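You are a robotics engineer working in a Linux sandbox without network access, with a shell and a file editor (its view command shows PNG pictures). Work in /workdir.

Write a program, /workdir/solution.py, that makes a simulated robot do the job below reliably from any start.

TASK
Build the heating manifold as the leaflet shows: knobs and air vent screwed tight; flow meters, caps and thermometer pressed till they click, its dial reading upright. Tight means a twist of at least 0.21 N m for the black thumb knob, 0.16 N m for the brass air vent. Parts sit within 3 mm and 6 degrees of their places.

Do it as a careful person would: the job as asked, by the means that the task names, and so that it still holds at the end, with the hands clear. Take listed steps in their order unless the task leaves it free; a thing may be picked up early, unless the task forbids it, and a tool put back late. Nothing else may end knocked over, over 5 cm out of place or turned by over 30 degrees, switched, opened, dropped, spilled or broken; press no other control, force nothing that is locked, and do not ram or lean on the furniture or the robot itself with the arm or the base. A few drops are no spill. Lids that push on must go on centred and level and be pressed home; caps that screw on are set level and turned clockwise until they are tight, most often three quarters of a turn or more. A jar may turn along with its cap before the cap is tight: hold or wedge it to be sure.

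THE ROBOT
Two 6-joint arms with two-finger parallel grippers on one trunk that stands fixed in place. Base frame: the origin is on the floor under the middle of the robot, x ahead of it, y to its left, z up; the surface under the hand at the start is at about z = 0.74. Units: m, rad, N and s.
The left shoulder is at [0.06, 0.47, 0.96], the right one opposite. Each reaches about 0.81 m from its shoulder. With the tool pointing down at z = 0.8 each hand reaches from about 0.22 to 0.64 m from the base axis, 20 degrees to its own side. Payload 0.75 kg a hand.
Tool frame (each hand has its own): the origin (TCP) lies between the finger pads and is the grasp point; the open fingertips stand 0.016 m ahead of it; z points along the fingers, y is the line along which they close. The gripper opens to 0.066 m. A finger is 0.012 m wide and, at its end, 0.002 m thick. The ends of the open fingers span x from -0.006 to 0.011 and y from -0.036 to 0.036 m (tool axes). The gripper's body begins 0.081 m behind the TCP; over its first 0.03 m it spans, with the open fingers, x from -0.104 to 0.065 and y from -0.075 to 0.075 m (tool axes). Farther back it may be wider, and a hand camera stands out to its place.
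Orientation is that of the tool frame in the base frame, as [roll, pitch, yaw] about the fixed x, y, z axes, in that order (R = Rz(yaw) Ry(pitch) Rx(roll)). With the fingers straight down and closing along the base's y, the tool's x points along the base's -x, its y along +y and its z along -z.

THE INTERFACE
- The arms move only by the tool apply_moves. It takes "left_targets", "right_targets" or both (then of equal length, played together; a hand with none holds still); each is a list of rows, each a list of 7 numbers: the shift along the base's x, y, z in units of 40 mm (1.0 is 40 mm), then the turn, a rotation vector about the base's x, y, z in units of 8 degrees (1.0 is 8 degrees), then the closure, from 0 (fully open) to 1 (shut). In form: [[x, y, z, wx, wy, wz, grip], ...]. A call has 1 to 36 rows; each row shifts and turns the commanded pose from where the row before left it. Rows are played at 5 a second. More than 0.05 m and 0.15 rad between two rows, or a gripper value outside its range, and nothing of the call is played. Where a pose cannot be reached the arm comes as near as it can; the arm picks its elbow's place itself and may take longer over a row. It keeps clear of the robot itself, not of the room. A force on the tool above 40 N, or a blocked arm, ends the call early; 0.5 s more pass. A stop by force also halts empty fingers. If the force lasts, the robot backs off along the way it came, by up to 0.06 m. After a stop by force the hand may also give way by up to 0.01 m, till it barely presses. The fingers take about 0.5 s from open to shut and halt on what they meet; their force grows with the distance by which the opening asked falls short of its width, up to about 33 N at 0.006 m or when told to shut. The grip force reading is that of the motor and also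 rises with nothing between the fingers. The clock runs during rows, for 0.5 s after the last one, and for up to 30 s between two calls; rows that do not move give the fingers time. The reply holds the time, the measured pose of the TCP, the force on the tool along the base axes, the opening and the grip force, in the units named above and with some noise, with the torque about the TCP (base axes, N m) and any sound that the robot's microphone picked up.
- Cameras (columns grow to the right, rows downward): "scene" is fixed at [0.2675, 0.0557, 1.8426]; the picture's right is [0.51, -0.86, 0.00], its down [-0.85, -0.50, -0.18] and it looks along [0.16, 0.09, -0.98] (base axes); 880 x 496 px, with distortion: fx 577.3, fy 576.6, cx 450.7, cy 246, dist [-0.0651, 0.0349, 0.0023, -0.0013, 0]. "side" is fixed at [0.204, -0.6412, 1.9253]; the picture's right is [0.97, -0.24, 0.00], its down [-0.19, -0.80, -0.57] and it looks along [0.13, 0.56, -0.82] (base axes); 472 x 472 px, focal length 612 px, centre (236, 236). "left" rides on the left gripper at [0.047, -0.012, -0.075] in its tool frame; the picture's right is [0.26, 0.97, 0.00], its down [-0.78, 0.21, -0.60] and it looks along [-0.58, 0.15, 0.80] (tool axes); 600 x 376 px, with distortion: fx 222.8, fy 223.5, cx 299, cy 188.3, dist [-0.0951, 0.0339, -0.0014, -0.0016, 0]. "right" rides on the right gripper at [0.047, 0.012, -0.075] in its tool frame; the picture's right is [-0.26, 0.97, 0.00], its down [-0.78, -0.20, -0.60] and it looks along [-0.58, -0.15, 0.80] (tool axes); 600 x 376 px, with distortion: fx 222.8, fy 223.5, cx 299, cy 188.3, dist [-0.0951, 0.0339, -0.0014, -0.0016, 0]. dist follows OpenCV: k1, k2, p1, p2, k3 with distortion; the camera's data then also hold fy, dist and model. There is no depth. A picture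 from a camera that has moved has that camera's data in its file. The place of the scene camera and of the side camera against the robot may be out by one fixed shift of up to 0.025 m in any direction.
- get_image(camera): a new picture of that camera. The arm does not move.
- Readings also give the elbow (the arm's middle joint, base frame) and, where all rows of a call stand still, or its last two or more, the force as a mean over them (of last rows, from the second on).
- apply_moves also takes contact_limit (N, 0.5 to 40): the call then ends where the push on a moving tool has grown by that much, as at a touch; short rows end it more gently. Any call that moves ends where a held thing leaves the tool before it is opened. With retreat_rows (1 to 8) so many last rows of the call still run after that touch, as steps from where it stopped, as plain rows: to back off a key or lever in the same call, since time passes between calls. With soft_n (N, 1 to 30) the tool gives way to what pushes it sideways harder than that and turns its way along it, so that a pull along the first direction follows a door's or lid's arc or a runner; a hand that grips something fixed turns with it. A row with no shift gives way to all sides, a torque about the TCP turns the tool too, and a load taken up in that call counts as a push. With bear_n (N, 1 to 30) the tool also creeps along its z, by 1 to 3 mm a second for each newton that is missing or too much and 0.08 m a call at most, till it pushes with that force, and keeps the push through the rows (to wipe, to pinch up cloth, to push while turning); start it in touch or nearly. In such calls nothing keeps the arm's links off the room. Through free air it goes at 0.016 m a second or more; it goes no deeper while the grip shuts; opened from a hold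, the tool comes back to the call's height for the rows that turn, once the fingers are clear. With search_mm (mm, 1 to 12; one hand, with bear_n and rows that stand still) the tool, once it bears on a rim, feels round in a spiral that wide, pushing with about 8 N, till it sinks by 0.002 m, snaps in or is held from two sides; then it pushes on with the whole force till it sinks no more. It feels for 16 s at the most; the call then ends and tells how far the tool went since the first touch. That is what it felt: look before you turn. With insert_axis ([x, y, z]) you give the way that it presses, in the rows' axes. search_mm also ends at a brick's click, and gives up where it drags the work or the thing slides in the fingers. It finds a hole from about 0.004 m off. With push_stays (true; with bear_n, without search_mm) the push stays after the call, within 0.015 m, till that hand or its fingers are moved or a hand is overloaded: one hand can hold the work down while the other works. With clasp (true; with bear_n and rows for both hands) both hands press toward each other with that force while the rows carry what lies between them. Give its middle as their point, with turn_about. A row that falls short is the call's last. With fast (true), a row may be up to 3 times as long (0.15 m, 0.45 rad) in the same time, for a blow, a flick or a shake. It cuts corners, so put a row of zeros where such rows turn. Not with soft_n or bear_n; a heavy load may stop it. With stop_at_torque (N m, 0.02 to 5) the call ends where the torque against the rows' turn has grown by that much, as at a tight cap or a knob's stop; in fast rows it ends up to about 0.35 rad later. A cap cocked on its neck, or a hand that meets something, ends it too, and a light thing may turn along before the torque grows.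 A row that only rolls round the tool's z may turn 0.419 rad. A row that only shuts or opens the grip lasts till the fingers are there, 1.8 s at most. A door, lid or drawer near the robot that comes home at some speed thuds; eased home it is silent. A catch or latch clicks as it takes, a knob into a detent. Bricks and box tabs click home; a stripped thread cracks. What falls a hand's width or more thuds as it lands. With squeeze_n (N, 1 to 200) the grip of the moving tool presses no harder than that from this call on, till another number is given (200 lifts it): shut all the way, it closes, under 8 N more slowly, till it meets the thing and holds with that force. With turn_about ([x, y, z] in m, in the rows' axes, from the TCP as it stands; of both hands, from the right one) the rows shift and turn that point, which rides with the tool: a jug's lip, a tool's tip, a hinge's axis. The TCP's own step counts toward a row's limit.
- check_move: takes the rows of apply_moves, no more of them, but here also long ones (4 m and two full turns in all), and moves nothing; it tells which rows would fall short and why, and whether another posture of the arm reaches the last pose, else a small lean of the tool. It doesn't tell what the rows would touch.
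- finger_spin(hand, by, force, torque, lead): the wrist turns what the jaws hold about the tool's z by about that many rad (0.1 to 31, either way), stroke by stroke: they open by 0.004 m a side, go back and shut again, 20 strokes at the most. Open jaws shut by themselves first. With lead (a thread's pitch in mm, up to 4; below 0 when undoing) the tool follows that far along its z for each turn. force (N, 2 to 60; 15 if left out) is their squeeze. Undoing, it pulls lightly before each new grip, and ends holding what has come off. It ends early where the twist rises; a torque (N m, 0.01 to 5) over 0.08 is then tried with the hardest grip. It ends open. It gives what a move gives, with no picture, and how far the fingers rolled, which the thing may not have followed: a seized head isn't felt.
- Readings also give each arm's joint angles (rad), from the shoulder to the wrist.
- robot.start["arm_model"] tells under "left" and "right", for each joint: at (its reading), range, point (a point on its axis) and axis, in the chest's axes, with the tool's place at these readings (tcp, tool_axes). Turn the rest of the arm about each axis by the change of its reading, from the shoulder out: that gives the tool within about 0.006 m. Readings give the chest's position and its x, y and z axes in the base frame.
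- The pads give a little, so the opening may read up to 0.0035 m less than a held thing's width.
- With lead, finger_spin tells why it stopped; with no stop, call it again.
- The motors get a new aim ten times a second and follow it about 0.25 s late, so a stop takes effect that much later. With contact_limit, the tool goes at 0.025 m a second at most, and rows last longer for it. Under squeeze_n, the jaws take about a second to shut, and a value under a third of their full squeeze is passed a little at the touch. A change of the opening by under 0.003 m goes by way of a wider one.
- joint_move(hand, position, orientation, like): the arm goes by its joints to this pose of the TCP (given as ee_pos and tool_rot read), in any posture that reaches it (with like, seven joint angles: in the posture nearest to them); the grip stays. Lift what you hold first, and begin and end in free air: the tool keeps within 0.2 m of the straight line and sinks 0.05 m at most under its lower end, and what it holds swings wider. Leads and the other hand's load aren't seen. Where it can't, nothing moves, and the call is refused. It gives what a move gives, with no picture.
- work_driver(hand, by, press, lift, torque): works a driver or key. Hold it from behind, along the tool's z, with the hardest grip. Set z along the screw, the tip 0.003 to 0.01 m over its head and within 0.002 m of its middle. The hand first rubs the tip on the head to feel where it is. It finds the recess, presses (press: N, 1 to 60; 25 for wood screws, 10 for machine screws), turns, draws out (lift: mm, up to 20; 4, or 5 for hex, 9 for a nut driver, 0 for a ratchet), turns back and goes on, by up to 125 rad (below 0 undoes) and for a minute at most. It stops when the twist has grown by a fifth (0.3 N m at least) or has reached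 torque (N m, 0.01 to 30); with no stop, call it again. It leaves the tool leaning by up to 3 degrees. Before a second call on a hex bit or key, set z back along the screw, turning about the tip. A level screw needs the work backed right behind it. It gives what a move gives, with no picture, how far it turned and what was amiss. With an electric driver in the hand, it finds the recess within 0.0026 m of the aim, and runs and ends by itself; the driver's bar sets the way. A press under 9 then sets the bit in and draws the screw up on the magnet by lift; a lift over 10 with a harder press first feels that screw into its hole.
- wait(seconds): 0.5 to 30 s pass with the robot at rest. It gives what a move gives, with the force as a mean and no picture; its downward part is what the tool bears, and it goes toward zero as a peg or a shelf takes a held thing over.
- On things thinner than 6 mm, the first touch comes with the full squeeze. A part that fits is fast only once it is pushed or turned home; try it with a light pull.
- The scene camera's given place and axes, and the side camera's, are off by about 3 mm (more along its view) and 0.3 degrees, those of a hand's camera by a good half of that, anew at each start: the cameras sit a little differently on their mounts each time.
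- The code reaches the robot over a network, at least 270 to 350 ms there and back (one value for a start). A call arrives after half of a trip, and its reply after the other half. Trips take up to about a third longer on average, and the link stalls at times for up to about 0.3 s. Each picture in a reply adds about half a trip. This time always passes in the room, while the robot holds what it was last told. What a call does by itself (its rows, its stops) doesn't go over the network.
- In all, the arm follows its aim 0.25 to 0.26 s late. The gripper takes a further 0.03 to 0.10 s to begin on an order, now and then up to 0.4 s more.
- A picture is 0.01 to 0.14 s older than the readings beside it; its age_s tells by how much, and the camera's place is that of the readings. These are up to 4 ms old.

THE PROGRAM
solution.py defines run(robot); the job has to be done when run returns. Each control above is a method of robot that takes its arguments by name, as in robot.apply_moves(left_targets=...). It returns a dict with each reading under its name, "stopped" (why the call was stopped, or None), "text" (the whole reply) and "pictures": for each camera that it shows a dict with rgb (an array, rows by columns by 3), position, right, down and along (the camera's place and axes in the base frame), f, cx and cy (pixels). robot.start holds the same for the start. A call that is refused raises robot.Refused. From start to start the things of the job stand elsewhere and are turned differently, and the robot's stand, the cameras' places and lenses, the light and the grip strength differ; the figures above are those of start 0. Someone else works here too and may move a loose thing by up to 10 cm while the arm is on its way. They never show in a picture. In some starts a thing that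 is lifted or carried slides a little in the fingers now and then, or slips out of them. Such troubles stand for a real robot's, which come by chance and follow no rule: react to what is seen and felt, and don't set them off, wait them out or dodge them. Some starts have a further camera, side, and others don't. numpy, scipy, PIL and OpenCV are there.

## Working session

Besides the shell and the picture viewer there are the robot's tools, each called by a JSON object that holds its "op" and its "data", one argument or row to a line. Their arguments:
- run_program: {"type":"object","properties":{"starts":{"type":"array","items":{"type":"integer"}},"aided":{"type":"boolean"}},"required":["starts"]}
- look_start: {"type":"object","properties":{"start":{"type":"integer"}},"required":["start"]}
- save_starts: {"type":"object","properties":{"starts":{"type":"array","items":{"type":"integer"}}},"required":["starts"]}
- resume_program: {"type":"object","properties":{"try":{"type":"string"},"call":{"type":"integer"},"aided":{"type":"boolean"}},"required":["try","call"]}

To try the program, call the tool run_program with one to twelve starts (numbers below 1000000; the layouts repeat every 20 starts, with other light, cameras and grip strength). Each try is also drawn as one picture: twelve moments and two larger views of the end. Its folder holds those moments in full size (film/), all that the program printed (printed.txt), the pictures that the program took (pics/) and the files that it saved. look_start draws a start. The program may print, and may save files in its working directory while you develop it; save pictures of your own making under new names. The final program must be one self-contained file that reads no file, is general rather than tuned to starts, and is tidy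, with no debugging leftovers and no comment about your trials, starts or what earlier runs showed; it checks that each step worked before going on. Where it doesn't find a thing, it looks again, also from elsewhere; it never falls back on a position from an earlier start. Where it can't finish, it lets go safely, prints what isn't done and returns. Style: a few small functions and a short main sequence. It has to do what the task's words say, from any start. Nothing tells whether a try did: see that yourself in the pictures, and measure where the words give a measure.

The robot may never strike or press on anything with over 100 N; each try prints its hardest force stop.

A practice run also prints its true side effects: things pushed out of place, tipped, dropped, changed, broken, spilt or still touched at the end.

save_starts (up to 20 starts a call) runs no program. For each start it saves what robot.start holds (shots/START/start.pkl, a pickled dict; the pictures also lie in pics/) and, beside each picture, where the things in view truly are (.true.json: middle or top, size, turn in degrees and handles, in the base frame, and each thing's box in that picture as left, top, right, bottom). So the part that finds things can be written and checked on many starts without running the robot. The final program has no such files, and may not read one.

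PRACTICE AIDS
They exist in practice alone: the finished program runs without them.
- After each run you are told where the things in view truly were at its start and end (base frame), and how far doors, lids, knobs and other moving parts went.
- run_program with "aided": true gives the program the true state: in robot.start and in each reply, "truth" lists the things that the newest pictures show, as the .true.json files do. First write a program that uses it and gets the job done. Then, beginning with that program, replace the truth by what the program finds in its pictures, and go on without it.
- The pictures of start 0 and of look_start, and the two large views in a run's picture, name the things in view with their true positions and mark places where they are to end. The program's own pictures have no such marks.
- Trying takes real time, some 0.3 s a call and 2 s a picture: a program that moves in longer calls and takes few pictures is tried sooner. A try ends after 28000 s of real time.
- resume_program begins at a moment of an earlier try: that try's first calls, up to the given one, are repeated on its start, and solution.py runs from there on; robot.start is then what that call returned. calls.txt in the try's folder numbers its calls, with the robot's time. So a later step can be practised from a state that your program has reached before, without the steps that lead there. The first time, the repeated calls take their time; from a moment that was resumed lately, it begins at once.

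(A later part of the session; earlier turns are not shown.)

```bash
cd /workdir && cat src/d_arm.py && cat devwrap.py
```

```text
# ---------------------------------------------------------------- arms

UPPER_ARM, FOREARM, WRIST_TO_TOOL, ELBOW_CRANK = 0.30586, 0.3, 0.19974, 0.196
JOINT_RANGES = np.array([(-3, -1.8, 0.3, -3, 0.1, -3.02), (3, 1.2, 3, 3, 2.12, 3.02)])
FULL_OPENING, SHOULDER_STRENGTH, BAR_WEIGHT = 66, 14.2, 6.0


def about(axis, angles):
    """Rotation matrices about the x (0), y (1) or z (2) axis."""
    matrix = np.zeros(np.shape(angles) + (3, 3))
    i, j = (axis + 1) % 3, (axis + 2) % 3
    matrix[..., axis, axis] = 1
    matrix[..., i, i] = matrix[..., j, j] = np.cos(angles)
    matrix[..., j, i], matrix[..., i, j] = np.sin(angles), -np.sin(angles)
    return matrix


def camera_of(picture):
    axes = np.column_stack([picture["right"], picture["down"], picture["along"]])
    return pose(picture["position"], Rotation.from_matrix(axes).as_rotvec())


class Linkage:
    """An arm's kinematics, with the errors of its joint readings as far as they have been learned."""

    def __init__(self, start, name):
        geometry = start["arm_model"][name]
        self.side = np.sign(geometry["axis"][0][2])
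        self.shoulder = np.add(start["chest position"], geometry["point"][1])
        self.errors, self.payload = np.zeros(15), 0.0
        self.doubt = np.diag(np.square([1 * DEG] * 3 + [2 * DEG] * 3 + [0.25 * DEG] * 6 + [0.015, 0.015, 0.001]))

    def chain(self, joints):
        """Tool poses, joint axes and points on these axes."""
        waist, shoulder, elbow, twist, pitch, roll = np.moveaxis(joints, -1, 0)
        base = about(2, self.side * waist)
        forearm = base @ about(1, shoulder + elbow)
        wrist = forearm @ about(2, self.side * twist)
        tool = np.zeros(waist.shape + (4, 4))
        tool[..., :3, :3] = wrist @ about(1, pitch) @ about(2, self.side * roll)
        middle = self.shoulder + UPPER_ARM * (base @ about(1, shoulder + ELBOW_CRANK))[..., 2]
        end = middle + FOREARM * forearm[..., 2]
        tool[..., :3, 3], tool[..., 3, 3] = end + WRIST_TO_TOOL * tool[..., :3, 2], 1
        axes = [self.side * base[..., 2], base[..., 1], base[..., 1], self.side * forearm[..., 2], wrist[..., 1],
                self.side * tool[..., :3, 2]]
        return tool, np.stack(axes, -2), np.stack(np.broadcast_arrays(self.shoulder, self.shoulder, middle, end, end, end), -2)

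    def unchain(self, tools):
        """Joint angles for tool poses; the elbow is straight where the pose is too far."""
        x, y, z = np.moveaxis(tools[..., :3, 3] - WRIST_TO_TOOL * tools[..., :3, 2] - self.shoulder, -1, 0)
        cosine = (x * x + y * y + z * z - UPPER_ARM ** 2 - FOREARM ** 2) / (2 * UPPER_ARM * FOREARM)
        heading, bend = np.arctan2(y, x), np.arccos(np.clip(cosine, -1, 1))
        upper = np.arctan2(np.hypot(x, y), z) - np.arctan2(FOREARM * np.sin(bend), UPPER_ARM + FOREARM * np.cos(bend))
        hand = about(1, -upper - bend) @ about(2, -heading) @ tools[..., :3, :3]
        return np.stack([self.side * heading, upper - ELBOW_CRANK, bend + ELBOW_CRANK,
                         self.side * np.arctan2(hand[..., 1, 2], hand[..., 0, 2]), np.arccos(np.clip(hand[..., 2, 2], -1, 1)),
                         self.side * np.arctan2(hand[..., 2, 1], -hand[..., 2, 0])], -1)

    def loads(self, joints, payload=None):
        """Rough torques of the weight of the arm and its payload on the joints."""
        tool, axes, points = self.chain(joints)
        hand = (tool[..., :3, 3] - 0.11 * tool[..., :3, 2] - 0.012 * tool[..., :3, 0])[..., None, :]
        moment = 9 * (hand - points) + 8 * (points[..., 3:4, :] - points)
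        moment += (payload or self.payload) * (tool[..., None, :3, 3] - points)
        moment[..., :2, :] += 8 * (points[..., 2:3, :] - self.shoulder)
        return np.cross(axes, moment)[..., 2] * -1

    def with_shoulder(self, joints, shoulder):
        """Joint angles that put the tool on the same point with the shoulder at this angle; the hand tilts instead."""
        goal, joints = self.chain(joints)[0][:3, 3], np.r_[joints[0], shoulder, joints[2:]]
        for _ in range(3):
            tool, axes, points = self.chain(joints)
            joints[::2] += np.linalg.solve(np.cross(axes, tool[:3, 3] - points)[::2].T, goal - tool[:3, 3])
        return joints

    def influence(self, joints):
        """How the joints' true angles depend on the first twelve errors: offsets, sag and play."""
        loads = self.loads(joints)[..., None, :]
        every = np.broadcast_to(np.eye(6), loads.shape[:-2] + (6, 6))
        return np.concatenate([every, (every * loads)[..., 1:5], (every * np.tanh(loads / 0.05))[..., 3:5]], -1)

    def tool_at(self, joints):
        tools = self.chain(joints + self.influence(joints) @ self.errors[:12])[0]
        tools[..., :3, 3] += self.errors[12:]
        return tools

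    def joints_for(self, tools):
        tools = np.array(tools)
        tools[..., :3, 3] -= self.errors[12:]
        joints = self.unchain(tools)
        return joints - self.influence(joints - self.errors[:6]) @ self.errors[:12]

    def sensitivity(self, joints, point):
        """The step of a point that rides with the tool, per unit of each error."""
        _, axes, points = self.chain(joints)
        return np.c_[np.r_[np.cross(axes, point - self.errors[12:] - points).T, axes.T] @ self.influence(joints), np.eye(6, 3)]

    def play(self, joints, point):
        """Covariance of such a point's step from what no calibration removes."""
        slopes = self.sensitivity(joints, point)[:, :6] * [0.08, 0.1, 0.1, 0.15, 0.2, 0.15] * DEG
        return slopes @ slopes.T + spread(0.2, 0.2, 0.05, 0.05)

    def vagueness(self, joints, point):
        """Covariance of the step by which a fixed thing at this point may seem to be off."""
        slopes = self.sensitivity(joints, point)
        return slopes @ self.doubt @ slopes.T + self.play(joints, point)

    def learn(self, joints, truth, fit):
        """Kalman update from a fit of something whose pose is known."""
        slopes = -self.sensitivity(joints, truth[:3, 3])
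        weight = fit.information @ np.linalg.inv(np.eye(6) + self.play(joints, truth[:3, 3]) @ fit.information)
        self.doubt = np.linalg.inv(np.linalg.inv(self.doubt) + slopes.T @ weight @ slopes)
        self.errors = self.errors + self.doubt @ slopes.T @ weight @ difference(fit.place, truth)


def eased(count):
    """Shares of the way after each of so many rows, starting and ending gently."""
    share = np.arange(1, count + 1) / count
    return 0.35 * share + 0.65 * share * share * (3 - 2 * share)


def straight(start, goal, pace=0.025):
    """Tool poses, one a row, on the straight way to the goal."""
    step = difference(goal, start)
    count = int(max(np.linalg.norm(step[:3]) / pace, np.linalg.norm(step[3:]) / (3.5 * pace))) + 1
    return np.array([nudged(start, step * share) for share in eased(count)])


def swing(start, goal):
    """Joint angles, one set a row, on the straight way through joint space."""
    count = int(np.max(np.abs(goal - start) / [0.055, 0.055, 0.07, 0.11, 0.11, 0.11])) + 1
    return start + np.outer(eased(count), goal - start)


class Arm(Linkage):
    """Moves one arm and looks through its camera."""

    def __init__(self, robot, name):
        super().__init__(robot.start, name)
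        self.robot, self.name = robot, name
        self.slack, self.gap, self.clicked = 0.0, FULL_OPENING, False
        self.move, self.held, self.mishaps = None, None, []
        self.note(robot.start)
        picture = robot.start["pictures"][name]
        self.lens = self.mount = inverse(self.chain(self.joints)[0]) @ camera_of(picture)
        self.lens_doubt = spread(1.7, 1.7, 0.15, 0.15)
        self.find_fingers(picture)

    def note(self, reply):
        self.clicked |= "snap" in reply.get("text", "")
        turn = Rotation.from_euler("xyz", reply[self.name + "_tool_rot"]).as_rotvec()
        self.joints = self.unchain(pose(reply[self.name + "_ee_pos"], turn))
        self.opening = reply[self.name + "_gripper_width"] / MM
        return reply

    @property
    def tool(self):
        return self.tool_at(self.joints)

    @property
    def holds(self):
        return bool(self.move) and abs(self.opening - self.move.width) < 4.5

    def find_fingers(self, picture):
        """Learns how the camera sits on the gripper from a picture of the open fingers."""
        fit = Fit(View(picture, self.lens), finger_model(FULL_OPENING), np.eye(4), self.lens_doubt)
        if fit.score > 0.25:
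            self.lens = inverse(fit.place) @ self.lens
            self.lens_doubt = np.linalg.inv(np.linalg.inv(self.lens_doubt) + 0.1 * fit.information)

    def look(self):
        picture = self.robot.get_image(camera=self.name)["pictures"][self.name]
        self.joints = self.unchain(camera_of(picture) @ inverse(self.mount))
        return self.view(picture, self.joints)

    def view(self, picture, joints):
        """A picture, seen from where the camera is now believed to have been."""
        tool = self.tool_at(joints)
        return View(picture, tool @ self.lens, [(finger_model(round(self.opening), True), tool)])

    def play_rows(self, steps, **options):
        """Plays the steps; tells whether a limit on the torque ended them. Any other stop is trouble."""
        closure = float(np.clip(1 - self.gap / FULL_OPENING, 0, 1))
        rows = [[*map(float, step[:3] / 0.04), *map(float, step[3:] / (8 * DEG)), closure] for step in steps]
        for first in range(0, len(rows), 36):
            stop = self.note(self.robot.apply_moves(**{self.name + "_targets": rows[first:first + 36]}, **options))["stopped"]
            if stop:
                self.slack = 0.0
                if "torque grew" in stop:
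                    return True
                raise Trouble(stop)
        return False

    def follow(self, path, still=1, **options):
        """Runs through joint angles, one set a row, leading the shoulder by what its friction holds back.

        Far out, the shoulder is too weak to rise with a bar in the hand; there the other joints stand in for it.
        """
        aims = [self.joints]
        for aim in path:
            highest = aims[-1][1] - 0.07 * (abs(self.loads(aims[-1])[1]) < SHOULDER_STRENGTH)
            aims.append(np.clip(self.with_shoulder(aim, highest) if self.payload and aim[1] < highest else aim, *JOINT_RANGES))
        aims = np.array(aims)
        for aim, turn, load in zip(aims, np.diff(aims[:, 1], prepend=aims[0, 1]), np.abs(self.loads(aims)[:, 1])):
            band = 0.001 + 0.0015 * load
            self.slack = np.clip(self.slack + 3 * turn, -band, band)
            aim[1] += self.slack
        tools = self.chain(aims)[0]
        steps = []
        for start, end in zip(tools, tools[1:]):
            step = difference(end, start)
            count = int(max(np.linalg.norm(step[:3]) / 0.049, np.linalg.norm(step[3:]) / 0.148)) + 1
            steps += [step / count] * count
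        return self.play_rows(steps + [np.zeros(6)] * still, **options)

    def slide(self, goal, pace=0.025, **options):
        """Moves the tool straight to the goal."""
        return self.follow(self.joints_for(straight(self.tool, goal, pace)), **options)

    def miss(self, goal, point):
        """The step that a point, given in the tool's frame, still lacks."""
        return lever(goal[:3, :3] @ point) @ difference(goal, self.tool)

    def creep(self, goal, point, pace=0.01, **options):
        """Brings the point to its place, never upwards. The wrist, which has least friction, makes up small misses."""
        tool, miss = self.tool, self.miss(goal, point)
        reach = tool[:3, :3] @ (point + (0, 0, WRIST_TO_TOOL))
        sweep = lever(reach)[:3, 3:]
        turn = np.r_[np.linalg.solve(sweep[:2, :2], miss[:2] - sweep[:2, 2] * miss[5]), miss[5]]
        if np.linalg.norm(turn - miss[3:]) > 1.3 * DEG:
            return self.slide(raised(goal, -max(miss[2], 0)), pace, **options)
        step = lever(tool[:3, 2] * WRIST_TO_TOOL) @ np.r_[0, 0, min(miss[2] - sweep[2] @ turn, 0), turn]
        return self.slide(nudged(tool, step), pace, **options)

    def settle(self, goal, point, across=0.6, upward=2.5, tries=6):
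        """Creeps to the goal until the point lies within so many millimetres of its place; from too low it comes down anew."""
        for attempt in range(tries + 1):
            miss = self.miss(goal, point)
            if np.hypot(*miss[:2]) < across * MM and abs(miss[2]) < upward * MM and np.linalg.norm(miss[3:]) < 1.6 * DEG:
                return True
            if attempt < tries and miss[2] > upward * MM:
                self.slide(raised(goal, 0.035), still=2)
                self.slide(raised(goal, 0.012), 0.015)
                self.creep(raised(goal, min(0.7 * miss[2], 0.007)), point)
            elif attempt < tries:
                self.creep(goal, point)
        return False

    def set_fingers(self, gap, **options):
        self.gap = gap
        self.play_rows([np.zeros(6)], **options)


# ======================= development wrapper (not part of the final program)
import pickle,time,traceback,ctypes,resource,os
cv2.setNumThreads(1)
    for _f in ('openblas_set_num_threads','openblas_set_num_threads64_','scipy_openblas_set_num_threads64_','scipy_openblas_set_num_threads'):
        if hasattr(ctypes.CDLL(_l),_f): getattr(ctypes.CDLL(_l),_f)(1)
_txt=open('log.txt','w');EVENTS=[];_depth=[0];QUIET=[0]
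class Spy:
    def __init__(s,robot):
        s._r=robot;s.start=robot.start;s.Refused=robot.Refused;s.n=0;s.clock=0;s.calls=[];s.truths=[]
        for c,p in s.start['pictures'].items(): p['no']=(0,c)
    def __getattr__(s,name):
        f=getattr(s._r,name)
        def call(**kw):
            try: r=f(**kw)
            except s.Refused as e: say('REFUSED',name,e);raise
            s.n+=1;s.clock=r.get('clock',s.clock)
            for c,p in r.get('pictures',{}).items(): p['no']=(s.n,c)
            s.calls.append((s.n,name,kw,{k:v for k,v in r.items() if k not in('pictures',)}))
            if name!='get_image':
                extra=[l[:150] for l in r['text'].split('\n') if not l.startswith(('stopped','left_','right_','clock','chest','left joints','right joints')) and 'so far' not in l]
                if extra or r['stopped']: say('  !!',name,r['stopped'],'|',' | '.join(extra))
            return r
        return call
SPY=[None]
def say(*a):
    s=SPY[0];_txt.write('%4d %5.0f '%((s.n,s.clock) if s else (0,0))+'  '*_depth[0]+' '.join(map(str,a))+'\n');_txt.flush()
def mm(T):
    z=T[:3,2];return '(%.1f %.1f %.1f|%.1f %.1f y%.1f)'%(*(T[:3,3]*1000),np.degrees(np.arcsin(z[0])),np.degrees(np.arcsin(z[1])),yaw_of(T)/DEG)
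def st(d): return '[%.1f %.1f %.1f|%.1f %.1f %.1f]'%(*(d[:3]*1000),*(d[3:]/DEG))
def show(x):
    if isinstance(x,np.ndarray) and x.shape==(4,4): return mm(x)
    if isinstance(x,Thing): return x.kind+mm(x.place)
    if isinstance(x,Arm): return x.name[0].upper()
    if isinstance(x,Move): return 'Move(%.1f %s %s tilt%.0f w%s %s)'%(x.cost,show(x.thing),show(x.arm),np.degrees(np.arccos(np.clip(-(x.thing.place@x.grip)[2,2],-1,1))) if x.grip is not None else 0,x.width,'own' if x.direct else 'aside')
    if isinstance(x,Step): return '%s@%s'%(x.kind,x.seat)
    if isinstance(x,float): return '%.4g'%x
    if isinstance(x,(int,str,bool,np.bool_,np.integer)) or x is None: return str(x)
    if isinstance(x,tuple) and len(x)<6: return ','.join(show(y) for y in x)
    return ''
def state(arm):
    r=SPY[0].calls[-1][3] if SPY[0].calls else {}
    for c in SPY[0].calls[::-1]:
        if arm.name+'_ft_force' in c[3]: r=c[3];break
    return 'w%.1f F%s'%(arm.opening,np.round(r.get(arm.name+'_mean force',r.get(arm.name+'_ft_force',0)),0).astype(int))
def traced(f,name,head=True,after=None):
    def g(*a,**k):
        line=name+' '+' '.join(filter(None,map(show,a)))
        if head: say(line)
        _depth[0]+=1;t=time.process_time()
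        try: r=f(*a,**k)
        except Trouble as e:
            _depth[0]-=1
            if not hasattr(e,'said'): e.said=1;say('TROUBLE in',name,':',e)
            raise
        except BaseException: _depth[0]-=1;raise
        _depth[0]-=1;t=time.process_time()-t
        tail=(show(r) if r is not None else '')+(' '+after(*a) if after else '')+(' cpu%.0f'%t if t>3 else '')
        if not head: say(line,'->',tail)
        elif tail: say('  ->',tail)
        return r
    return g
_Fit=Fit
class Fit(_Fit):
    def __init__(s,view,model,guess,prior):
        super().__init__(view,model,guess,prior)
        if QUIET[0]: return
        kind=next((k for k,m in MODELS.items() if m is model),None)
        if kind is None and len(model.solids)==10: return
        if kind is None: ASSEMBLIES.setdefault(len(model.solids),model.solids)
        EVENTS.append(dict(n=SPY[0].n,no=view.picture.get('no'),camera=view.camera,kind=kind or len(model.solids),guess=guess,prior=prior,place=s.place,score=s.score,share=s.share,
                           occ=[(next((k for k,m in MODELS.items() if m is mo),None) or ('f',round(2000*np.abs(mo.corners[:,1]).min())),pl) for mo,pl in view.occluders]))
        say('fit#%d'%(len(EVENTS)-1),kind or 'assembly','%.2f/%.2f'%(s.score,s.share),st(difference(s.place,guess)))
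ASSEMBLIES={};SURVEYS=[]
_find=find
def find(views,wanted,known,foreign,hints=()):
    QUIET[0]=1;t=time.process_time();before=[(h.kind,h.place.copy()) for h in hints]
    try: found=_find(views,wanted,known,foreign,hints)
    finally: QUIET[0]=0
    SURVEYS.append(dict(n=SPY[0].n,views=[(v.picture['no'],v.camera,[(next((k for k,m in MODELS.items() if m is mo),'f'),pl) for mo,pl in v.occluders]) for v in views],wanted=wanted,
                        known=[(k.kind,k.place,k.base and k.base.kind) for k in known],foreign=foreign,hints=before,found=[(f.kind,f.place,f.score) for f in found],scenery=BENCHES[0].scenery,errors=[a.errors for a in BENCHES[0].arms]))
    say('found %d of %d, cpu %.0f'%(len(found),len(wanted),time.process_time()-t))
    for f in found:
        if not any(k==f.kind and np.linalg.norm(p[:3,3]-f.place[:3,3])<0.005 for k,p in before): say('   ',show(f),'%.2f'%f.score)
    return found
BENCHES=[]
_binit=Bench.__init__
def _init(s,robot): BENCHES.append(s);_binit(s,robot)
Bench.__init__=_init
for _n in 'do_step pick set_down mount insert offer screw check_seat free_hands approach'.split(): globals()[_n]=traced(globals()[_n],_n)
next_move=traced(next_move,'next_move',False);best_stroke=(lambda f:lambda *a:(lambda r:(say('stroke',show(tuple(r))),r)[1])(f(*a)))(best_stroke)
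travel=traced(travel,'travel',False,lambda arm,goal,*a:st(difference(goal,arm.tool)))
lower=traced(lower,'lower',False,lambda arm,place,h:st(difference(arm.tool@arm.held,place))+state(arm))
shut=traced(shut,'shut',False,lambda arm,*a:state(arm));let_go=traced(let_go,'let_go',False);press=traced(press,'press',False,lambda arm:state(arm)+' clicked %s'%arm.clicked)
swivel=traced(swivel,'swivel',False,lambda arm,*a:mm(arm.tool)+state(arm))
Arm.settle=traced(Arm.settle,'settle',False,lambda arm,goal,point,*a:st(arm.miss(goal,point)))
Bench.survey=traced(Bench.survey,'survey');Router.drop_off=traced(Router.drop_off,'drop_off',False)
_run=run
def run(robot):
    SPY[0]=robot=Spy(robot);t=time.time()
    try: MAIN(robot)
    except Exception: traceback.print_exc(file=_txt);print(traceback.format_exc()[-600:])
    finally:
        _txt.flush();print('calls',robot.n,'clock %.0f'%robot.clock,'real %.0f cpu %.0f rss %.0f'%(time.time()-t,time.process_time(),resource.getrusage(0).ru_maxrss/1024))
        pickle.dump(dict(events=EVENTS,assemblies=ASSEMBLIES,surveys=SURVEYS,calls=robot.calls,start={k:v for k,v in robot.start.items() if k!='pictures'}),open('log.pkl','wb'))
MAIN=_run
TRIES_PER_STEP=5
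```

```bash
cd /workdir && cat src/e_world.py && cat src/b_models.py && cat mk.sh ll
```

```text
# ---------------------------------------------------------------- finding things

# For each kind: the ways it may rest, each with its lean and roll in degrees and the height at which it shows best.
Rest = collections.namedtuple("Rest", "lean height roll", defaults=(0,))
RESTS = {kind: [Rest(*rest) for rest in rests] for kind, rests in {
    "plate": [(0, 14)], "rack": [(0, 18.5)], "supply bar": [(0, 31)], "return bar": [(0, 31)],
    "bridge": [(0, 15.5), (180, 9), (0, 18, 90)], "knob": [(0, 15), (90, 20), (180, 12)],
    "vent": [(0, 42), (90, 15), (180, 36)], "flow meter": [(0, 48), (0, 24), (95, 12), (55, 25)],
    "insert": [(0, 18), (76, 12), (180, 13)], "cap": [(0, 25), (90, 15), (180, 25)],
    "thermometer": [(0, 33.6), (61, 18), (90, 20), (180, 14)],
}.items()}
BASES, BARS = ("plate", "rack"), ("supply bar", "return bar")
SLENDER = ("vent", "flow meter", "insert", "cap")
ROUND = (*SLENDER, "knob", "thermometer")


def stencils(canvas, reach):
    """For each colour of a painted model, weights that count it inside the model and against it around."""
    inside = (canvas != NOTHING).astype(np.uint8)
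    ring = cv2.dilate(inside, None, iterations=reach) - cv2.dilate(inside, None)
    areas = np.bincount(canvas.ravel(), minlength=NOTHING)[:NOTHING]
    for colour in np.flatnonzero(areas):
        share = np.sqrt(areas[colour]) / np.sqrt(areas).sum()
        yield colour, np.float32(share * ((canvas == colour) / areas[colour] - 0.7 * ring / max(ring.sum(), 1)))


def on_grid(points):
    return (points[..., 1::-1] - GRID[0, 0, ::-1]) / CELL


def dial_turn(view, place):
    """The turn of a thermometer's frame that lays its x axis through the top of the dial.

    Six figures stand round the dial, 60 degrees apart; the needle, at room temperature, tells them apart.
    """
    angles, radii = np.meshgrid(np.arange(360) * DEG, np.arange(4, 12.5, 0.5))
    points = np.dstack([radii * np.cos(angles), radii * np.sin(angles), np.full(radii.shape, 33.6)]) * MM
    logs = cv2.remap(view.logs, np.float32(view.project(apply(place, points))), None, cv2.INTER_LINEAR)
    ink, redness = -logs[4:, :, 0].mean(0), (logs[..., 0] - logs[..., 1]).mean(0)
    tops = np.angle(ink @ np.exp(6j * angles[0])) / 6 + np.arange(6) * 60 * DEG
    needle = np.exp(25 * (np.cos(angles[0] - tops[:, None] - 81 * DEG) - 1))
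    return pose(turn=(0, 0, tops[(needle @ redness).argmax()]))


class Thing:
    """Something on the bench: its pose, how surely it was seen there, and what it is mounted on, if it is."""

    def __init__(self, kind, place):
        self.kind, self.place, self.model = kind, place, MODELS[kind]
        self.score, self.base = 0.0, None

    @property
    def middle(self):
        return apply(self.place, self.model.middle)

    @property
    def upright(self):
        return self.place[2, 2] > np.cos(12 * DEG)

    @property
    def heights(self):
        """How high it reaches over each cell of the grid."""
        canvas = np.zeros(GRID.shape[:2], np.float32)
        for _, corners in self.model.posed(self.place):
            fill(canvas, on_grid(corners), corners[:, 2].max() - BENCH)
        return canvas

    def doubt(self, across):
        """Covariance of its pose: small in height and lean if it stands on the bench."""
        stands, lifted = abs(self.place[2, 2]) > np.cos(12 * DEG), apply(self.place, self.model.feet)[:, 2].min() > BENCH + 3 * MM
        height, lean = (across / 1.5, 2.3 * across) if not stands else (6, 2) if lifted else (0.3, 0.3)
        return wobble(self.place, self.model.middle, across, height, lean, 0 if self.kind in ROUND else 0.7 * across)

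    def clashes(self, other):
        def inside(a, b):
            return (b.model.depths(apply(inverse(b.place) @ a.place, a.model.core)) < 0).any()
        return np.linalg.norm(self.middle - other.middle) < 0.3 and (inside(self, other) or inside(other, self))

    def colours_in(self, view, place):
        """How well the picture's colours agree with the model's."""
        pixels = view.project(apply(place, self.model.corners))
        low, high = np.clip([pixels.min(0) - 7, pixels.max(0) + 8], [(0, 0), (1, 1)], [view.size - 1, view.size]).astype(int)
        canvas = self.model.paint((high - low)[::-1], lambda points: view.project(points) - low, place)
        materials = view.materials[:, low[1]:high[1], low[0]:high[0]]
        agreement = sum((stencil * materials[colour]).sum() for colour, stencil in stencils(canvas, 5)) / 255
        if self.kind in BARS:
            spots = np.array([[(x, end * y, BAR_HEIGHT) for x in range(-10, 11, 2) for end in (1, -1)] for y in (104, 111)])
            logs = cv2.remap(view.logs, np.float32(view.project(apply(place, spots * MM))), None, cv2.INTER_LINEAR)
            redness = np.mean((logs[0] - logs[1]) @ (1, 0, -1))
            agreement += 0.3 * np.tanh(5 * redness) * (1 if self.kind == "supply bar" else -1)
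        return agreement

    def examine(self, views, doubt):
        """Fits the model in the views that show it best; each one narrows down the pose for the next."""
        core = apply(self.place, self.model.core[::7])
        worth = np.array([view.sharpness(core).mean() * view.sees(core).mean() ** 2 for view in views])
        if self.kind in SLENDER:
            sights = unit(np.array([view.camera[:3, 3] for view in views]) - self.middle)
            worth *= 0.1 + ramp(np.linalg.norm(np.cross(sights, self.place[:3, 2]), axis=1), 0.2, 0.55)
        noise, marks, self.score = spread(1.5, 1.5, 0.4, 0.3), [], 0.0
        for index in np.argsort(-worth)[:4]:
            if worth[index] < 0.12 * worth.max() + 1e-3 or marks and max(marks)[0] < 0.16 + 0.08 * len(marks):
                break
            fit = Fit(views[index], self.model, self.place, doubt + noise)
            marks.append((fit.score, self.colours_in(views[index], fit.place), np.sqrt(worth[index])))
            if fit.score > 0.35:
                self.place = nudged(self.place, doubt @ np.linalg.solve(doubt + noise, difference(fit.place, self.place)))
                weight = fit.information @ np.linalg.inv(np.eye(6) + noise @ fit.information)
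                doubt = doubt @ np.linalg.inv(np.eye(6) + weight @ doubt)
        if marks:
            marks = np.array(marks)
            edges, colours = np.average(marks[:, :2], 0, marks[:, 2])
            self.score = edges * (0.5 + 0.7 * colours)
        if self.kind == "thermometer" and self.score > 0.3 and self.place[2, 2] > 0.3:
            view = views[worth.argmax()]
            self.place = self.place @ dial_turn(view, Fit(view, self.model, self.place, noise).place)
        return self


def resting(model, lean, yaw, roll=0):
    """The pose of a model that rests on the plane z = 0 with its middle over the origin."""
    place = pose(turn=(0, 0, yaw)) @ pose(turn=(roll * DEG, lean * DEG, 0))
    place[:3, 3] = -np.r_[apply(place, model.middle)[:2], apply(place, model.feet)[:, 2].min()]
    return place


def layer(views, height, colours):
    """How much each of these colours shows at this height over the bench, as a mean over the views."""
    points, size = level(height), GRID.shape[1::-1]
    totals, weights = {colour: 0 for colour in colours}, 1e-4
    for view in views:
        weight = np.float32(view.sharpness(points.reshape(-1, 3))).reshape(points.shape[:2])
        weight, pixels = cv2.resize(cv2.erode(weight, None), size), cv2.resize(np.float32(view.project(points)), size)
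        weights += weight
        for colour in colours:
            totals[colour] += weight * cv2.remap(view.materials[colour], pixels, None, cv2.INTER_LINEAR)
    return {colour: total / weights / 255 for colour, total in totals.items()}


def surroundings(view, plate):
    """The cells of large pale things that are not of the job, and how high the leaflets and the wall stand."""
    grey = layer([view], 0, [GREY])[GREY]
    pale = cv2.morphologyEx(np.uint8((grey > 0.62) & (plate.heights == 0)), cv2.MORPH_CLOSE, None, iterations=4)
    foreign = cv2.dilate(cv2.erode(pale, None, iterations=20), None, iterations=22) > 0
    leaflets = np.logical_and.accumulate(foreign[::-1])[::-1]
    wall = np.logical_or.accumulate((np.median(grey, axis=0) > 0.2) & (GRID[0, :, 1] > 0.55))
    return foreign | wall, np.float32(2 * CELL * np.cumsum(leaflets, axis=0) + wall)


def proposals(views, kind, rest, unlikely):
    """Things of this kind that may rest on the bench, the likeliest first."""
    model, size = MODELS[kind], np.ptp(MODELS[kind].corners, axis=0).max()
    stride = 2 if size > 0.2 else 1
    colours = {colour: cv2.resize(shown, None, fx=1 / stride, fy=1 / stride, interpolation=cv2.INTER_AREA)
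               for colour, shown in layer(views, rest.height, set(model.colour)).items()}
    cells = cv2.resize(GRID, None, fx=1 / stride, fy=1 / stride, interpolation=cv2.INTER_AREA)
    count, half = 1 if kind in ROUND and rest.lean in (0, 180) else int(12 + 240 * size), int(0.6 * size / CELL / stride) + 6
    places = [resting(model, rest.lean, yaw, rest.roll) for yaw in np.arange(count) * 2 * np.pi / count]
    best, which = np.zeros(cells.shape[:2], np.float32), np.zeros(cells.shape[:2], int)
    for index, place in enumerate(places):
        canvas = model.paint((2 * half + 1,) * 2, lambda points: points[:, 1::-1] / CELL / stride + half, place,
                             rest.height * MM if count == 1 else np.inf)
        score = sum(cv2.filter2D(colours[colour], -1, stencil) for colour, stencil in stencils(canvas, 4 // stride))
        which[score > best], best = index, np.maximum(best, score)
    peaks = np.argwhere((best > 0.12) & (best == cv2.dilate(best, None, iterations=4 // stride)))
    best[np.broadcast_to(unlikely, GRID.shape[:2])[::stride, ::stride]] *= 0.4
    for i, j in peaks[np.argsort(-best[tuple(peaks.T)])]:
        yield Thing(kind, pose((*cells[i, j], BENCH)) @ places[which[i, j]])


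def candidates(views, kind, count, known, foreign):
    """The likeliest things of this kind beside the known ones, each examined."""
    floor = np.max([thing.heights for thing in known if thing.kind in BASES] + [0 * GRID[..., 0]], axis=0)
    unlikely = np.any([thing.heights > 0 for thing in known if thing.kind != "rack"] + [foreign], axis=0)
    for rest in RESTS[kind]:
        free = (thing for thing in proposals(views, kind, rest, unlikely)
                if not any(thing.clashes(other) for other in known if other.kind not in BASES))
        for thing in itertools.islice(free, count + (3 if rest.lean or rest.roll else 9)):
            cells = thing.heights > 0
            thing.place = raised(thing.place, 0.6 * np.percentile(floor[cells], 50 if kind in ROUND else 90))
            thing.examine(views, thing.doubt(3.5))
            thing.score *= (1 - 0.3 * foreign[cells].mean()) * (1 if thing.upright else 0.93)
            yield thing


def find(views, wanted, known, foreign, hints=()):
    """As many of the wanted kinds as the views show, beside the known things; hints tell where to look first."""
    hints, found = [thing.examine(views, thing.doubt(2.5)) for thing in hints], []

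    def missing(kind):
        return wanted.count(kind) - sum(thing.kind == kind for thing in found)

    def admit(things, least):
        for thing in sorted(things, key=lambda thing: -thing.score):
            if thing.score > least and missing(thing.kind) and not any(thing.clashes(other) for other in found if other.kind not in BASES):
                found.append(thing)

    admit(hints, 0.55)
    for stage in (BASES, BARS, ("bridge",), ROUND):
        seen = [thing for kind in filter(missing, stage) for thing in candidates(views, kind, missing(kind), known + found, foreign)]
        admit(seen + [hint for hint in hints if hint.kind in stage], 0.3)
    return found


# ---------------------------------------------------------------- the things on the bench

PORTS = (84, 42, 0, -42, -84)
SLOT, SADDLE = 37, 122
PLATE_TOP, SADDLE_TOP, STUD_TOP, BAR_HEIGHT, PORT_TOP = 12, 24, 76, 30, 44
RACK_TOP = 18
RACK_HOLES = list(itertools.product((99, 35.5, -19, -71.8, -124.5), (-29.8, 29.8)))


def plate_model():
    solids = [block(DARK, (-78, 78), (-156, 156), (0, PLATE_TOP))]
    for end in (1, -1):
        y = (end * (SADDLE - 10), end * (SADDLE + 10))
        solids += [block(GREY, (-60, 60), y, (PLATE_TOP, SADDLE_TOP)), block(GREY, (-21.4, 21.4), y, (SADDLE_TOP, 33)),
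                   wedge(GREY, ((-21.4, 21.4), y, 33), ((-19, 19), y, 36)), drum(GREY, 3, (36, STUD_TOP), (0, end * SADDLE), 12)]
        for row, colour in ((1, RED), (-1, BLUE)):
            solids += [drum(GREY, 4.4, (PLATE_TOP, 16), (row * 69, end * 146), 12),
                       block(colour, (row * 25, row * 49), (end * 141, end * 148), (PLATE_TOP, 36)),
                       block(GREY, (row * 52.6, row * 60), y, (SADDLE_TOP, 33)),
                       wedge(GREY, ((row * 52.6, row * 60), y, 33), ((row * 55, row * 60), y, 36))]
    return Model(solids)


def bar_model(band):
    def beam(colour, y, half):
        ring = np.array([(2.5 - half, -half), (half - 2.5, -half), (half, 2.5 - half), (half, half - 2.5)])
        x, z = np.vstack([ring, -ring]).T
        return (colour, *(np.c_[x, [end] * 8, z + BAR_HEIGHT / 2] for end in sorted(y, reverse=True)))

    solids = [beam(GREY, (-139, 139), 15), beam(band, (102.5, 105.5), 15.15), beam(band, (-102.5, -105.5), 15.15)]
    for y in PORTS:
        solids += [drum(BRASS, 10.7, (BAR_HEIGHT, PORT_TOP), (0, y)), bore(6, PORT_TOP, (0, y))]
    for y, (radius, span) in itertools.product(PORTS[:4], ((10.5, (15, 21)), (8, (21, 30)))):
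        solids.append(moved(drum(BRASS, radius, span, sides=12), (0, y, 15), (0, -np.pi / 2, 0)))
    return Model(solids)


def turned(*steps, more=()):
    """A turned part from its steps: colour, radius, lower and upper height, and the upper radius of a cone."""
    return Model([drum(colour, radius, (low, high), top_radius=max(cone, default=None))
                  for colour, radius, low, high, *cone in steps] + list(more), 1.5)


@functools.lru_cache(None)
def finger_model(opening, solid=False):
    """Both fingers in the tool's frame: their open frames, or their bulk, which hides things."""
    solids = []
    for side in (1, -1):
        def cut(x, z):
            return x, (side * (opening / 2 + 0.102 * (16 - z)), side * (opening / 2 + 2.5 + 0.29 * (16 - z))), z
        solids += [wedge(DARK, cut((-6.8, 12.9), -1.2), cut((-0.7, 8.9), 16)),
                   wedge(DARK, cut((-25.9, -16.5), -55.4), cut((-6.8, 3), -1.2)),
                   wedge(DARK, cut((11.2, 22.6), -42.8), cut((3, 12.9), -1.2)),
                   wedge(DARK, cut((22.9, 27.3), -55.4), cut((11.2, 25.2), -42.8)),
                   wedge(DARK, cut((-25, 26), -66), cut((-25.9, 27.3), -55.4))]
        if solid:
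            solids += [wedge(DARK, cut((-22, 14), -46), cut((-6, 6), -1.2)),
                       block(DARK, (-27, 30.5), (side * (opening / 2 + 6), side * (opening / 2 + 33)), (-81, -46))]
    return Model(solids, 50 if solid else 2)


PLATE = plate_model()
MODELS = {
    "plate": PLATE,
    "rack": Model([block(WOOD, (-148, 148), (-52.5, 52.5), (0, RACK_TOP))] + [bore(6, RACK_TOP, at) for at in RACK_HOLES]),
    "supply bar": bar_model(RED),
    "return bar": bar_model(BLUE),
    "bridge": Model([block(GREY, (-58, 58), (-10, 10), (7, 15)), block(GREY, (53, 58), (-10, 10), (0, 7)),
                     block(GREY, (-58, -53), (-10, 10), (0, 7)), bore(3.6, 15), bore(3.6, 6.9)]),
    "knob": turned((BRASS, 8, 0, 5.3), (DARK, 14.5, 5.3, 18.1), more=[bore(3, 18.1), bore(3, -0.1)]),
    "vent": turned((BRASS, 5.2, 0, 12), (BRASS, 9.6, 12, 18.5), (BRASS, 14.2, 18.5, 56), (DARK, 3.6, 56, 64.5)),
    "flow meter": turned((BRASS, 5.7, 0, 12), (BRASS, 10.1, 12, 18), (RED, 9.6, 18, 28.3), (WHITE, 7.75, 28.3, 56.2),
                         (WHITE, 7.75, 56.2, 58.5, 5.6)),
    "insert": turned((BRASS, 5.6, 0, 10), (BRASS, 8.75, 10, 23.6), (GREY, 1.7, 23.6, 27.5)),
    "cap": turned((BLUE, 14.3, 0, 32.2), (BLUE, 14.3, 32.2, 35.2, 12.2)),
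    "thermometer": turned((BRASS, 5.5, 0, 13), (GREY, 7.2, 13, 21), (GREY, 17.5, 21, 33.5), (WHITE, 17, 33.5, 33.6)),
}
#!/bin/sh
# mk.sh final | dev | exp
cd /workdir
case "$1" in
 final) cat src/[a-h]_*.py > solution.py;;
 dev) cat src/[a-h]_*.py devwrap.py > solution.py;;
 exp) cat src/[a-h]_*.py devwrap.py exp.py > solution.py;;
esac
python3 -c "import ast;ast.parse(open('solution.py').read())"
#!/bin/sh
# ll RUN START from-call to-call [width]
awk -v a=$3 -v b=$4 '$1+0>=a && $1+0<=b' /workdir/runs/$1_start$2/log.txt | sed -E 's/^ *([0-9]+) +[0-9]+ +/\1 /; s/ +/ /g; s/-0\.0/0/g; s/\.0([] |)])/\1/g; s/\(0 0 0\|0 0 y0\)//; s/\|0 0 y/ y/g; s/; the commanded pose is now the measured one//; s/\(the readings are from after the stop\)//' | cut -c1-${5:-140}
```

```bash
cd /workdir && cat t_find.py | head -60; ls runs | head -100 | tr '\n' ' '; df -h /workdir | tail -1
```

```text
import os;os.environ['OPENBLAS_NUM_THREADS']='1'
exec(open('replay.py').read())
import sys
cv2.setNumThreads(1)
KIND={'red-banded supply bar':'supply bar','blue-banded return bar':'return bar','clamp bridge':'bridge','brass valve insert':'insert','black thumb knob':'knob','flow meter':'flow meter','blue valve cap':'cap'}
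def truths(n):
    out={}
    for f in glob.glob(f'shots/{n}/pics/*.true.json'):
        d=json.load(open(f));d=d if isinstance(d,list) else d.get('things',d)
        for t in d:
            if t['name'] in KIND: out[tuple(t['centre'])]=(KIND[t['name']],np.array(t['centre']),t)
    return list(out.values())
LOG=[];_c=candidates
def candidates(*a):
    for t in _c(*a): LOG.append(t);yield t
for folder in sys.argv[1:]:
    n=folder.split('start')[-1];LOG.clear();t=time.time()
    b,views=replay_views(folder);F=find(views,WANT,b.fixed,b.foreign)
    TT=truths(n);mid=lambda f:f.middle
    pairs=[min(((mid(f)-c)[:2] for f in F if f.kind==k),key=np.linalg.norm,default=np.ones(2)) for k,c,_ in TT];off=np.median(pairs,0)
    err=np.linalg.norm(pairs-off,axis=1)*1000
    fmt=lambda f:'%s%s %.2f'%(f.kind[:6],'' if f.upright else '/lying',f.score)
    R=sorted([f for f in LOG if f not in F and f.score],key=lambda f:-f.score)
    M=[]
    for o in F:
        r=[f for f in R if f.kind!='rack' and f.clashes(o) and (f.kind!=o.kind or abs(f.place[2,2]-o.place[2,2])>.3 or 'bar' in f.kind and f.place[0,0]*o.place[0,0]<0) and o.kind!='rack']
        if r: M.append((o.score-r[0].score,fmt(o)+' vs '+fmt(r[0])))
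    print(n,len(F),'%.0fs'%(time.time()-t),'maxerr %.1f of %d'%(err.max(),len(err)),'| low',*[fmt(f) for f in sorted(F,key=lambda f:f.score)[:3]],'| false',*[fmt(f)+str(f.middle[:2].round(2)) for f in R if f.kind!='rack' and not any(f.clashes(o) for o in F if o.kind!='rack')][:2],'| rival',*[m[1] for m in sorted(M)[:2]],'| lying',*[fmt(f) for f in F if not f.upright])
    for e,(k,c,t) in zip(err,TT):
        if e>5: print('   MISSED',k,c,t.get('tilt'),'%.0f'%e)
    if len(F)<21: print('   lacking',collections.Counter(WANT)-collections.Counter(f.kind for f in F))
    pickle.dump(dict(found=[(f.kind,f.place,f.score) for f in F],plate=b.plate.place,foreign=b.foreign,scenery=b.scenery,errors=[a.errors for a in b.arms]),open(f'v/found{n}.pkl','wb'))
002_start0 003_start12 004_start0 004_start2 005_start20 006_start0 006_start1 007_start0 008_start0 009_start0 010_start0 010_start20 010_start40 011_start0 011_start60 012_start0 013_start0 014_start0 015_start0 015_start60 016_start0 016_start60 018_start0 018_start20 018_start40 018_start60 018_start80 019_start0 019_start20 019_start40 019_start60 019_start80 020_start101 020_start102 020_start103 020_start105 020_start107 020_start110 020_start111 020_start112 020_start113 020_start116 021_start120 021_start121 021_start122 021_start123 021_start124 021_start125 021_start126 021_start127 021_start128 021_start129 023_start130 023_start131 023_start132 023_start133 023_start134 023_start135 023_start136 023_start137 023_start138 023_start139 024_start140 024_start141 024_start142 024_start149 025_start140 025_start142 026_start160 026_start161 026_start165 026_start167 026_start168 026_start169 026_start170 026_start171 026_start173 026_start178 /dev/vda        252G  4.6G   77G   6% /
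```

```bash
cd /workdir && (python3 t_find.py runs/021_* > /tmp/f1.txt 2>&1 &  python3 t_find.py runs/023_* > /tmp/f2.txt 2>&1; wait); cat /tmp/f1.txt /tmp/f2.txt | cut -c1-260
```

```text
120 21 29s maxerr 1.9 of 16 | low flow m 0.49 insert 0.50 flow m 0.55 | false bridge/lying 0.36[ 0.76 -0.32] bridge/lying 0.34[ 0.76 -0.42] | rival cap/lying 0.82 vs cap 0.80 cap/lying 0.84 vs cap 0.83 | lying cap/lying 0.84 cap/lying 0.82 cap/lying 0.82 flow 
121 21 28s maxerr 2.9 of 16 | low flow m 0.42 return 0.51 supply 0.53 | false bridge/lying 0.40[ 0.64 -0.03] bridge/lying 0.28[ 0.68 -0.46] | rival cap 0.69 vs cap/lying 0.69 cap/lying 0.70 vs cap 0.69 | lying cap/lying 0.78 cap/lying 0.70
122 21 27s maxerr 1.7 of 16 | low insert 0.56 flow m 0.59 flow m 0.60 | false bridge/lying 0.28[ 0.68 -0.46] bridge/lying 0.27[ 0.68 -0.43] | rival cap 0.80 vs cap/lying 0.79 cap/lying 0.77 vs cap 0.75 | lying cap/lying 0.78 cap/lying 0.78 cap/lying 0.77
123 21 27s maxerr 4.1 of 16 | low supply 0.59 return 0.59 insert 0.60 | false bridge/lying 0.35[0.69 0.2 ] bridge/lying 0.33[ 0.75 -0.39] | rival cap/lying 0.67 vs cap 0.66 cap/lying 0.75 vs cap 0.72 | lying cap/lying 0.76 cap/lying 0.75 cap/lying 0.72 cap/lyi
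124 21 27s maxerr 3.4 of 16 | low knob 0.54 insert 0.58 insert 0.61 | false bridge/lying 0.34[ 0.67 -0.06] bridge/lying 0.31[0.67 0.24] | rival cap/lying 0.81 vs cap 0.80 cap/lying 0.78 vs cap 0.76 | lying cap/lying 0.81 cap/lying 0.78 cap/lying 0.78 cap/lying
125 21 31s maxerr 3.2 of 16 | low flow m 0.47 insert 0.48 return 0.51 | false bridge/lying 0.39[ 0.66 -0.05] bridge/lying 0.31[0.68 0.19] | rival cap/lying 0.72 vs cap 0.70 cap/lying 0.78 vs cap 0.76 | lying cap/lying 0.78 cap/lying 0.78 cap/lying 0.72 cap/lyi
126 21 32s maxerr 3.9 of 16 | low flow m 0.41 flow m 0.48 return 0.53 | false bridge/lying 0.30[ 0.7  -0.35] bridge/lying 0.29[ 0.69 -0.46] | rival cap/lying 0.63 vs cap 0.60 cap/lying 0.71 vs cap 0.67 | lying cap/lying 0.78 cap/lying 0.72 cap/lying 0.71 cap/l
127 21 28s maxerr 2.4 of 16 | low flow m 0.45 insert 0.51 insert 0.54 | false bridge/lying 0.31[ 0.16 -0.33] bridge/lying 0.28[ 0.68 -0.45] | rival cap 0.81 vs cap/lying 0.80 cap/lying 0.74 vs cap 0.72 | lying cap/lying 0.77 cap/lying 0.74 vent/lying 0.57
128 21 26s maxerr 4.6 of 16 | low insert 0.43 flow m 0.44 vent 0.46 | false bridge/lying 0.44[ 0.7  -0.16] bridge/lying 0.35[ 0.71 -0.35] | rival cap 0.83 vs cap/lying 0.83 cap/lying 0.78 vs cap 0.77 | lying cap/lying 0.87 cap/lying 0.78 cap/lying 0.78 thermo/
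129 21 27s maxerr 1.8 of 16 | low insert 0.55 flow m 0.57 insert 0.57 | false bridge/lying 0.36[ 0.65 -0.01] bridge/lying 0.36[ 0.69 -0.32] | rival cap 0.82 vs cap/lying 0.81 cap/lying 0.84 vs cap 0.80 | lying cap/lying 0.84 cap/lying 0.83 cap/lying 0.80
130 21 26s maxerr 3.9 of 16 | low insert 0.59 insert 0.59 insert 0.60 | false bridge/lying 0.28[ 0.68 -0.43] bridge 0.28[ 0.32 -0.36] | rival cap/lying 0.79 vs cap 0.77 cap/lying 0.76 vs cap 0.75 | lying cap/lying 0.81 cap/lying 0.79 cap/lying 0.76 cap/lying 0
131 21 28s maxerr 3.0 of 16 | low flow m 0.45 return 0.46 flow m/lying 0.53 | false bridge/lying 0.33[0.67 0.11] bridge/lying 0.27[ 0.7  -0.46] | rival cap/lying 0.67 vs cap 0.64 cap/lying 0.65 vs cap 0.60 | lying cap/lying 0.69 cap/lying 0.67 cap/lying 0.66 c
132 21 25s maxerr 3.7 of 16 | low flow m 0.55 flow m 0.56 return 0.59 | false bridge/lying 0.30[ 0.68 -0.44] bridge/lying 0.28[ 0.69 -0.37] | rival cap/lying 0.78 vs cap 0.77 cap/lying 0.81 vs cap 0.80 | lying cap/lying 0.81 cap/lying 0.78 cap/lying 0.75
133 21 27s maxerr 2.4 of 16 | low insert 0.54 flow m 0.54 insert 0.56 | false bridge/lying 0.32[ 0.75 -0.46] bridge/lying 0.29[ 0.75 -0.41] | rival cap/lying 0.81 vs cap 0.81 cap/lying 0.83 vs cap 0.82 | lying cap/lying 0.83 cap/lying 0.83 cap/lying 0.83 cap/l
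134 21 32s maxerr 6.5 of 16 | low flow m 0.42 knob 0.43 flow m 0.44 | false bridge 0.25[0.6 0.7] bridge 0.24[0.48 0.7 ] | rival cap 0.85 vs cap/lying 0.85 cap/lying 0.77 vs cap 0.76 | lying cap/lying 0.83 cap/lying 0.81 cap/lying 0.77
   MISSED insert [0.553 0.502 0.754] 0 5
   MISSED knob [ 0.289 -0.28   0.749] 0 7
135 21 32s maxerr 5.1 of 16 | low flow m 0.57 insert 0.58 return 0.62 | false bridge/lying 0.34[ 0.75 -0.39] bridge/lying 0.34[ 0.75 -0.41] | rival cap/lying 0.78 vs cap 0.77 cap/lying 0.82 vs cap 0.81 | lying cap/lying 0.82 cap/lying 0.78 cap/lying 0.78 cap/l
   MISSED flow meter [0.35  0.482 0.769] 0 5
136 21 27s maxerr 2.3 of 16 | low insert/lying 0.56 insert 0.56 return 0.59 | false bridge/lying 0.33[ 0.16 -0.26] insert/lying 0.30[0.5  0.44] | rival cap 0.82 vs cap/lying 0.81 cap/lying 0.82 vs cap 0.78 | lying cap/lying 0.84 cap/lying 0.82 cap/lying 0.79 f
137 21 28s maxerr 1.9 of 16 | low return 0.52 flow m 0.53 insert 0.53 | false bridge 0.36[ 0.7  -0.42] bridge 0.34[ 0.7  -0.35] | rival cap/lying 0.66 vs cap 0.65 cap/lying 0.67 vs cap 0.65 | lying cap/lying 0.70 cap/lying 0.70 cap/lying 0.67 cap/lying 0.66
138 21 27s maxerr 3.0 of 16 | low flow m 0.36 flow m 0.44 flow m 0.46 | false bridge/lying 0.35[ 0.74 -0.42] bridge/lying 0.34[ 0.74 -0.36] | rival cap 0.76 vs cap/lying 0.76 cap 0.81 vs cap/lying 0.80 | lying cap/lying 0.78
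139 21 25s maxerr 2.1 of 16 | low insert 0.52 supply 0.59 insert 0.59 | false cap/lying 0.27[ 0.47 -0.  ] bridge/lying 0.25[ 0.73 -0.38] | rival cap/lying 0.76 vs cap 0.75 cap/lying 0.71 vs cap 0.70 | lying cap/lying 0.76 cap/lying 0.71 cap/lying 0.67 cap/lyin
```

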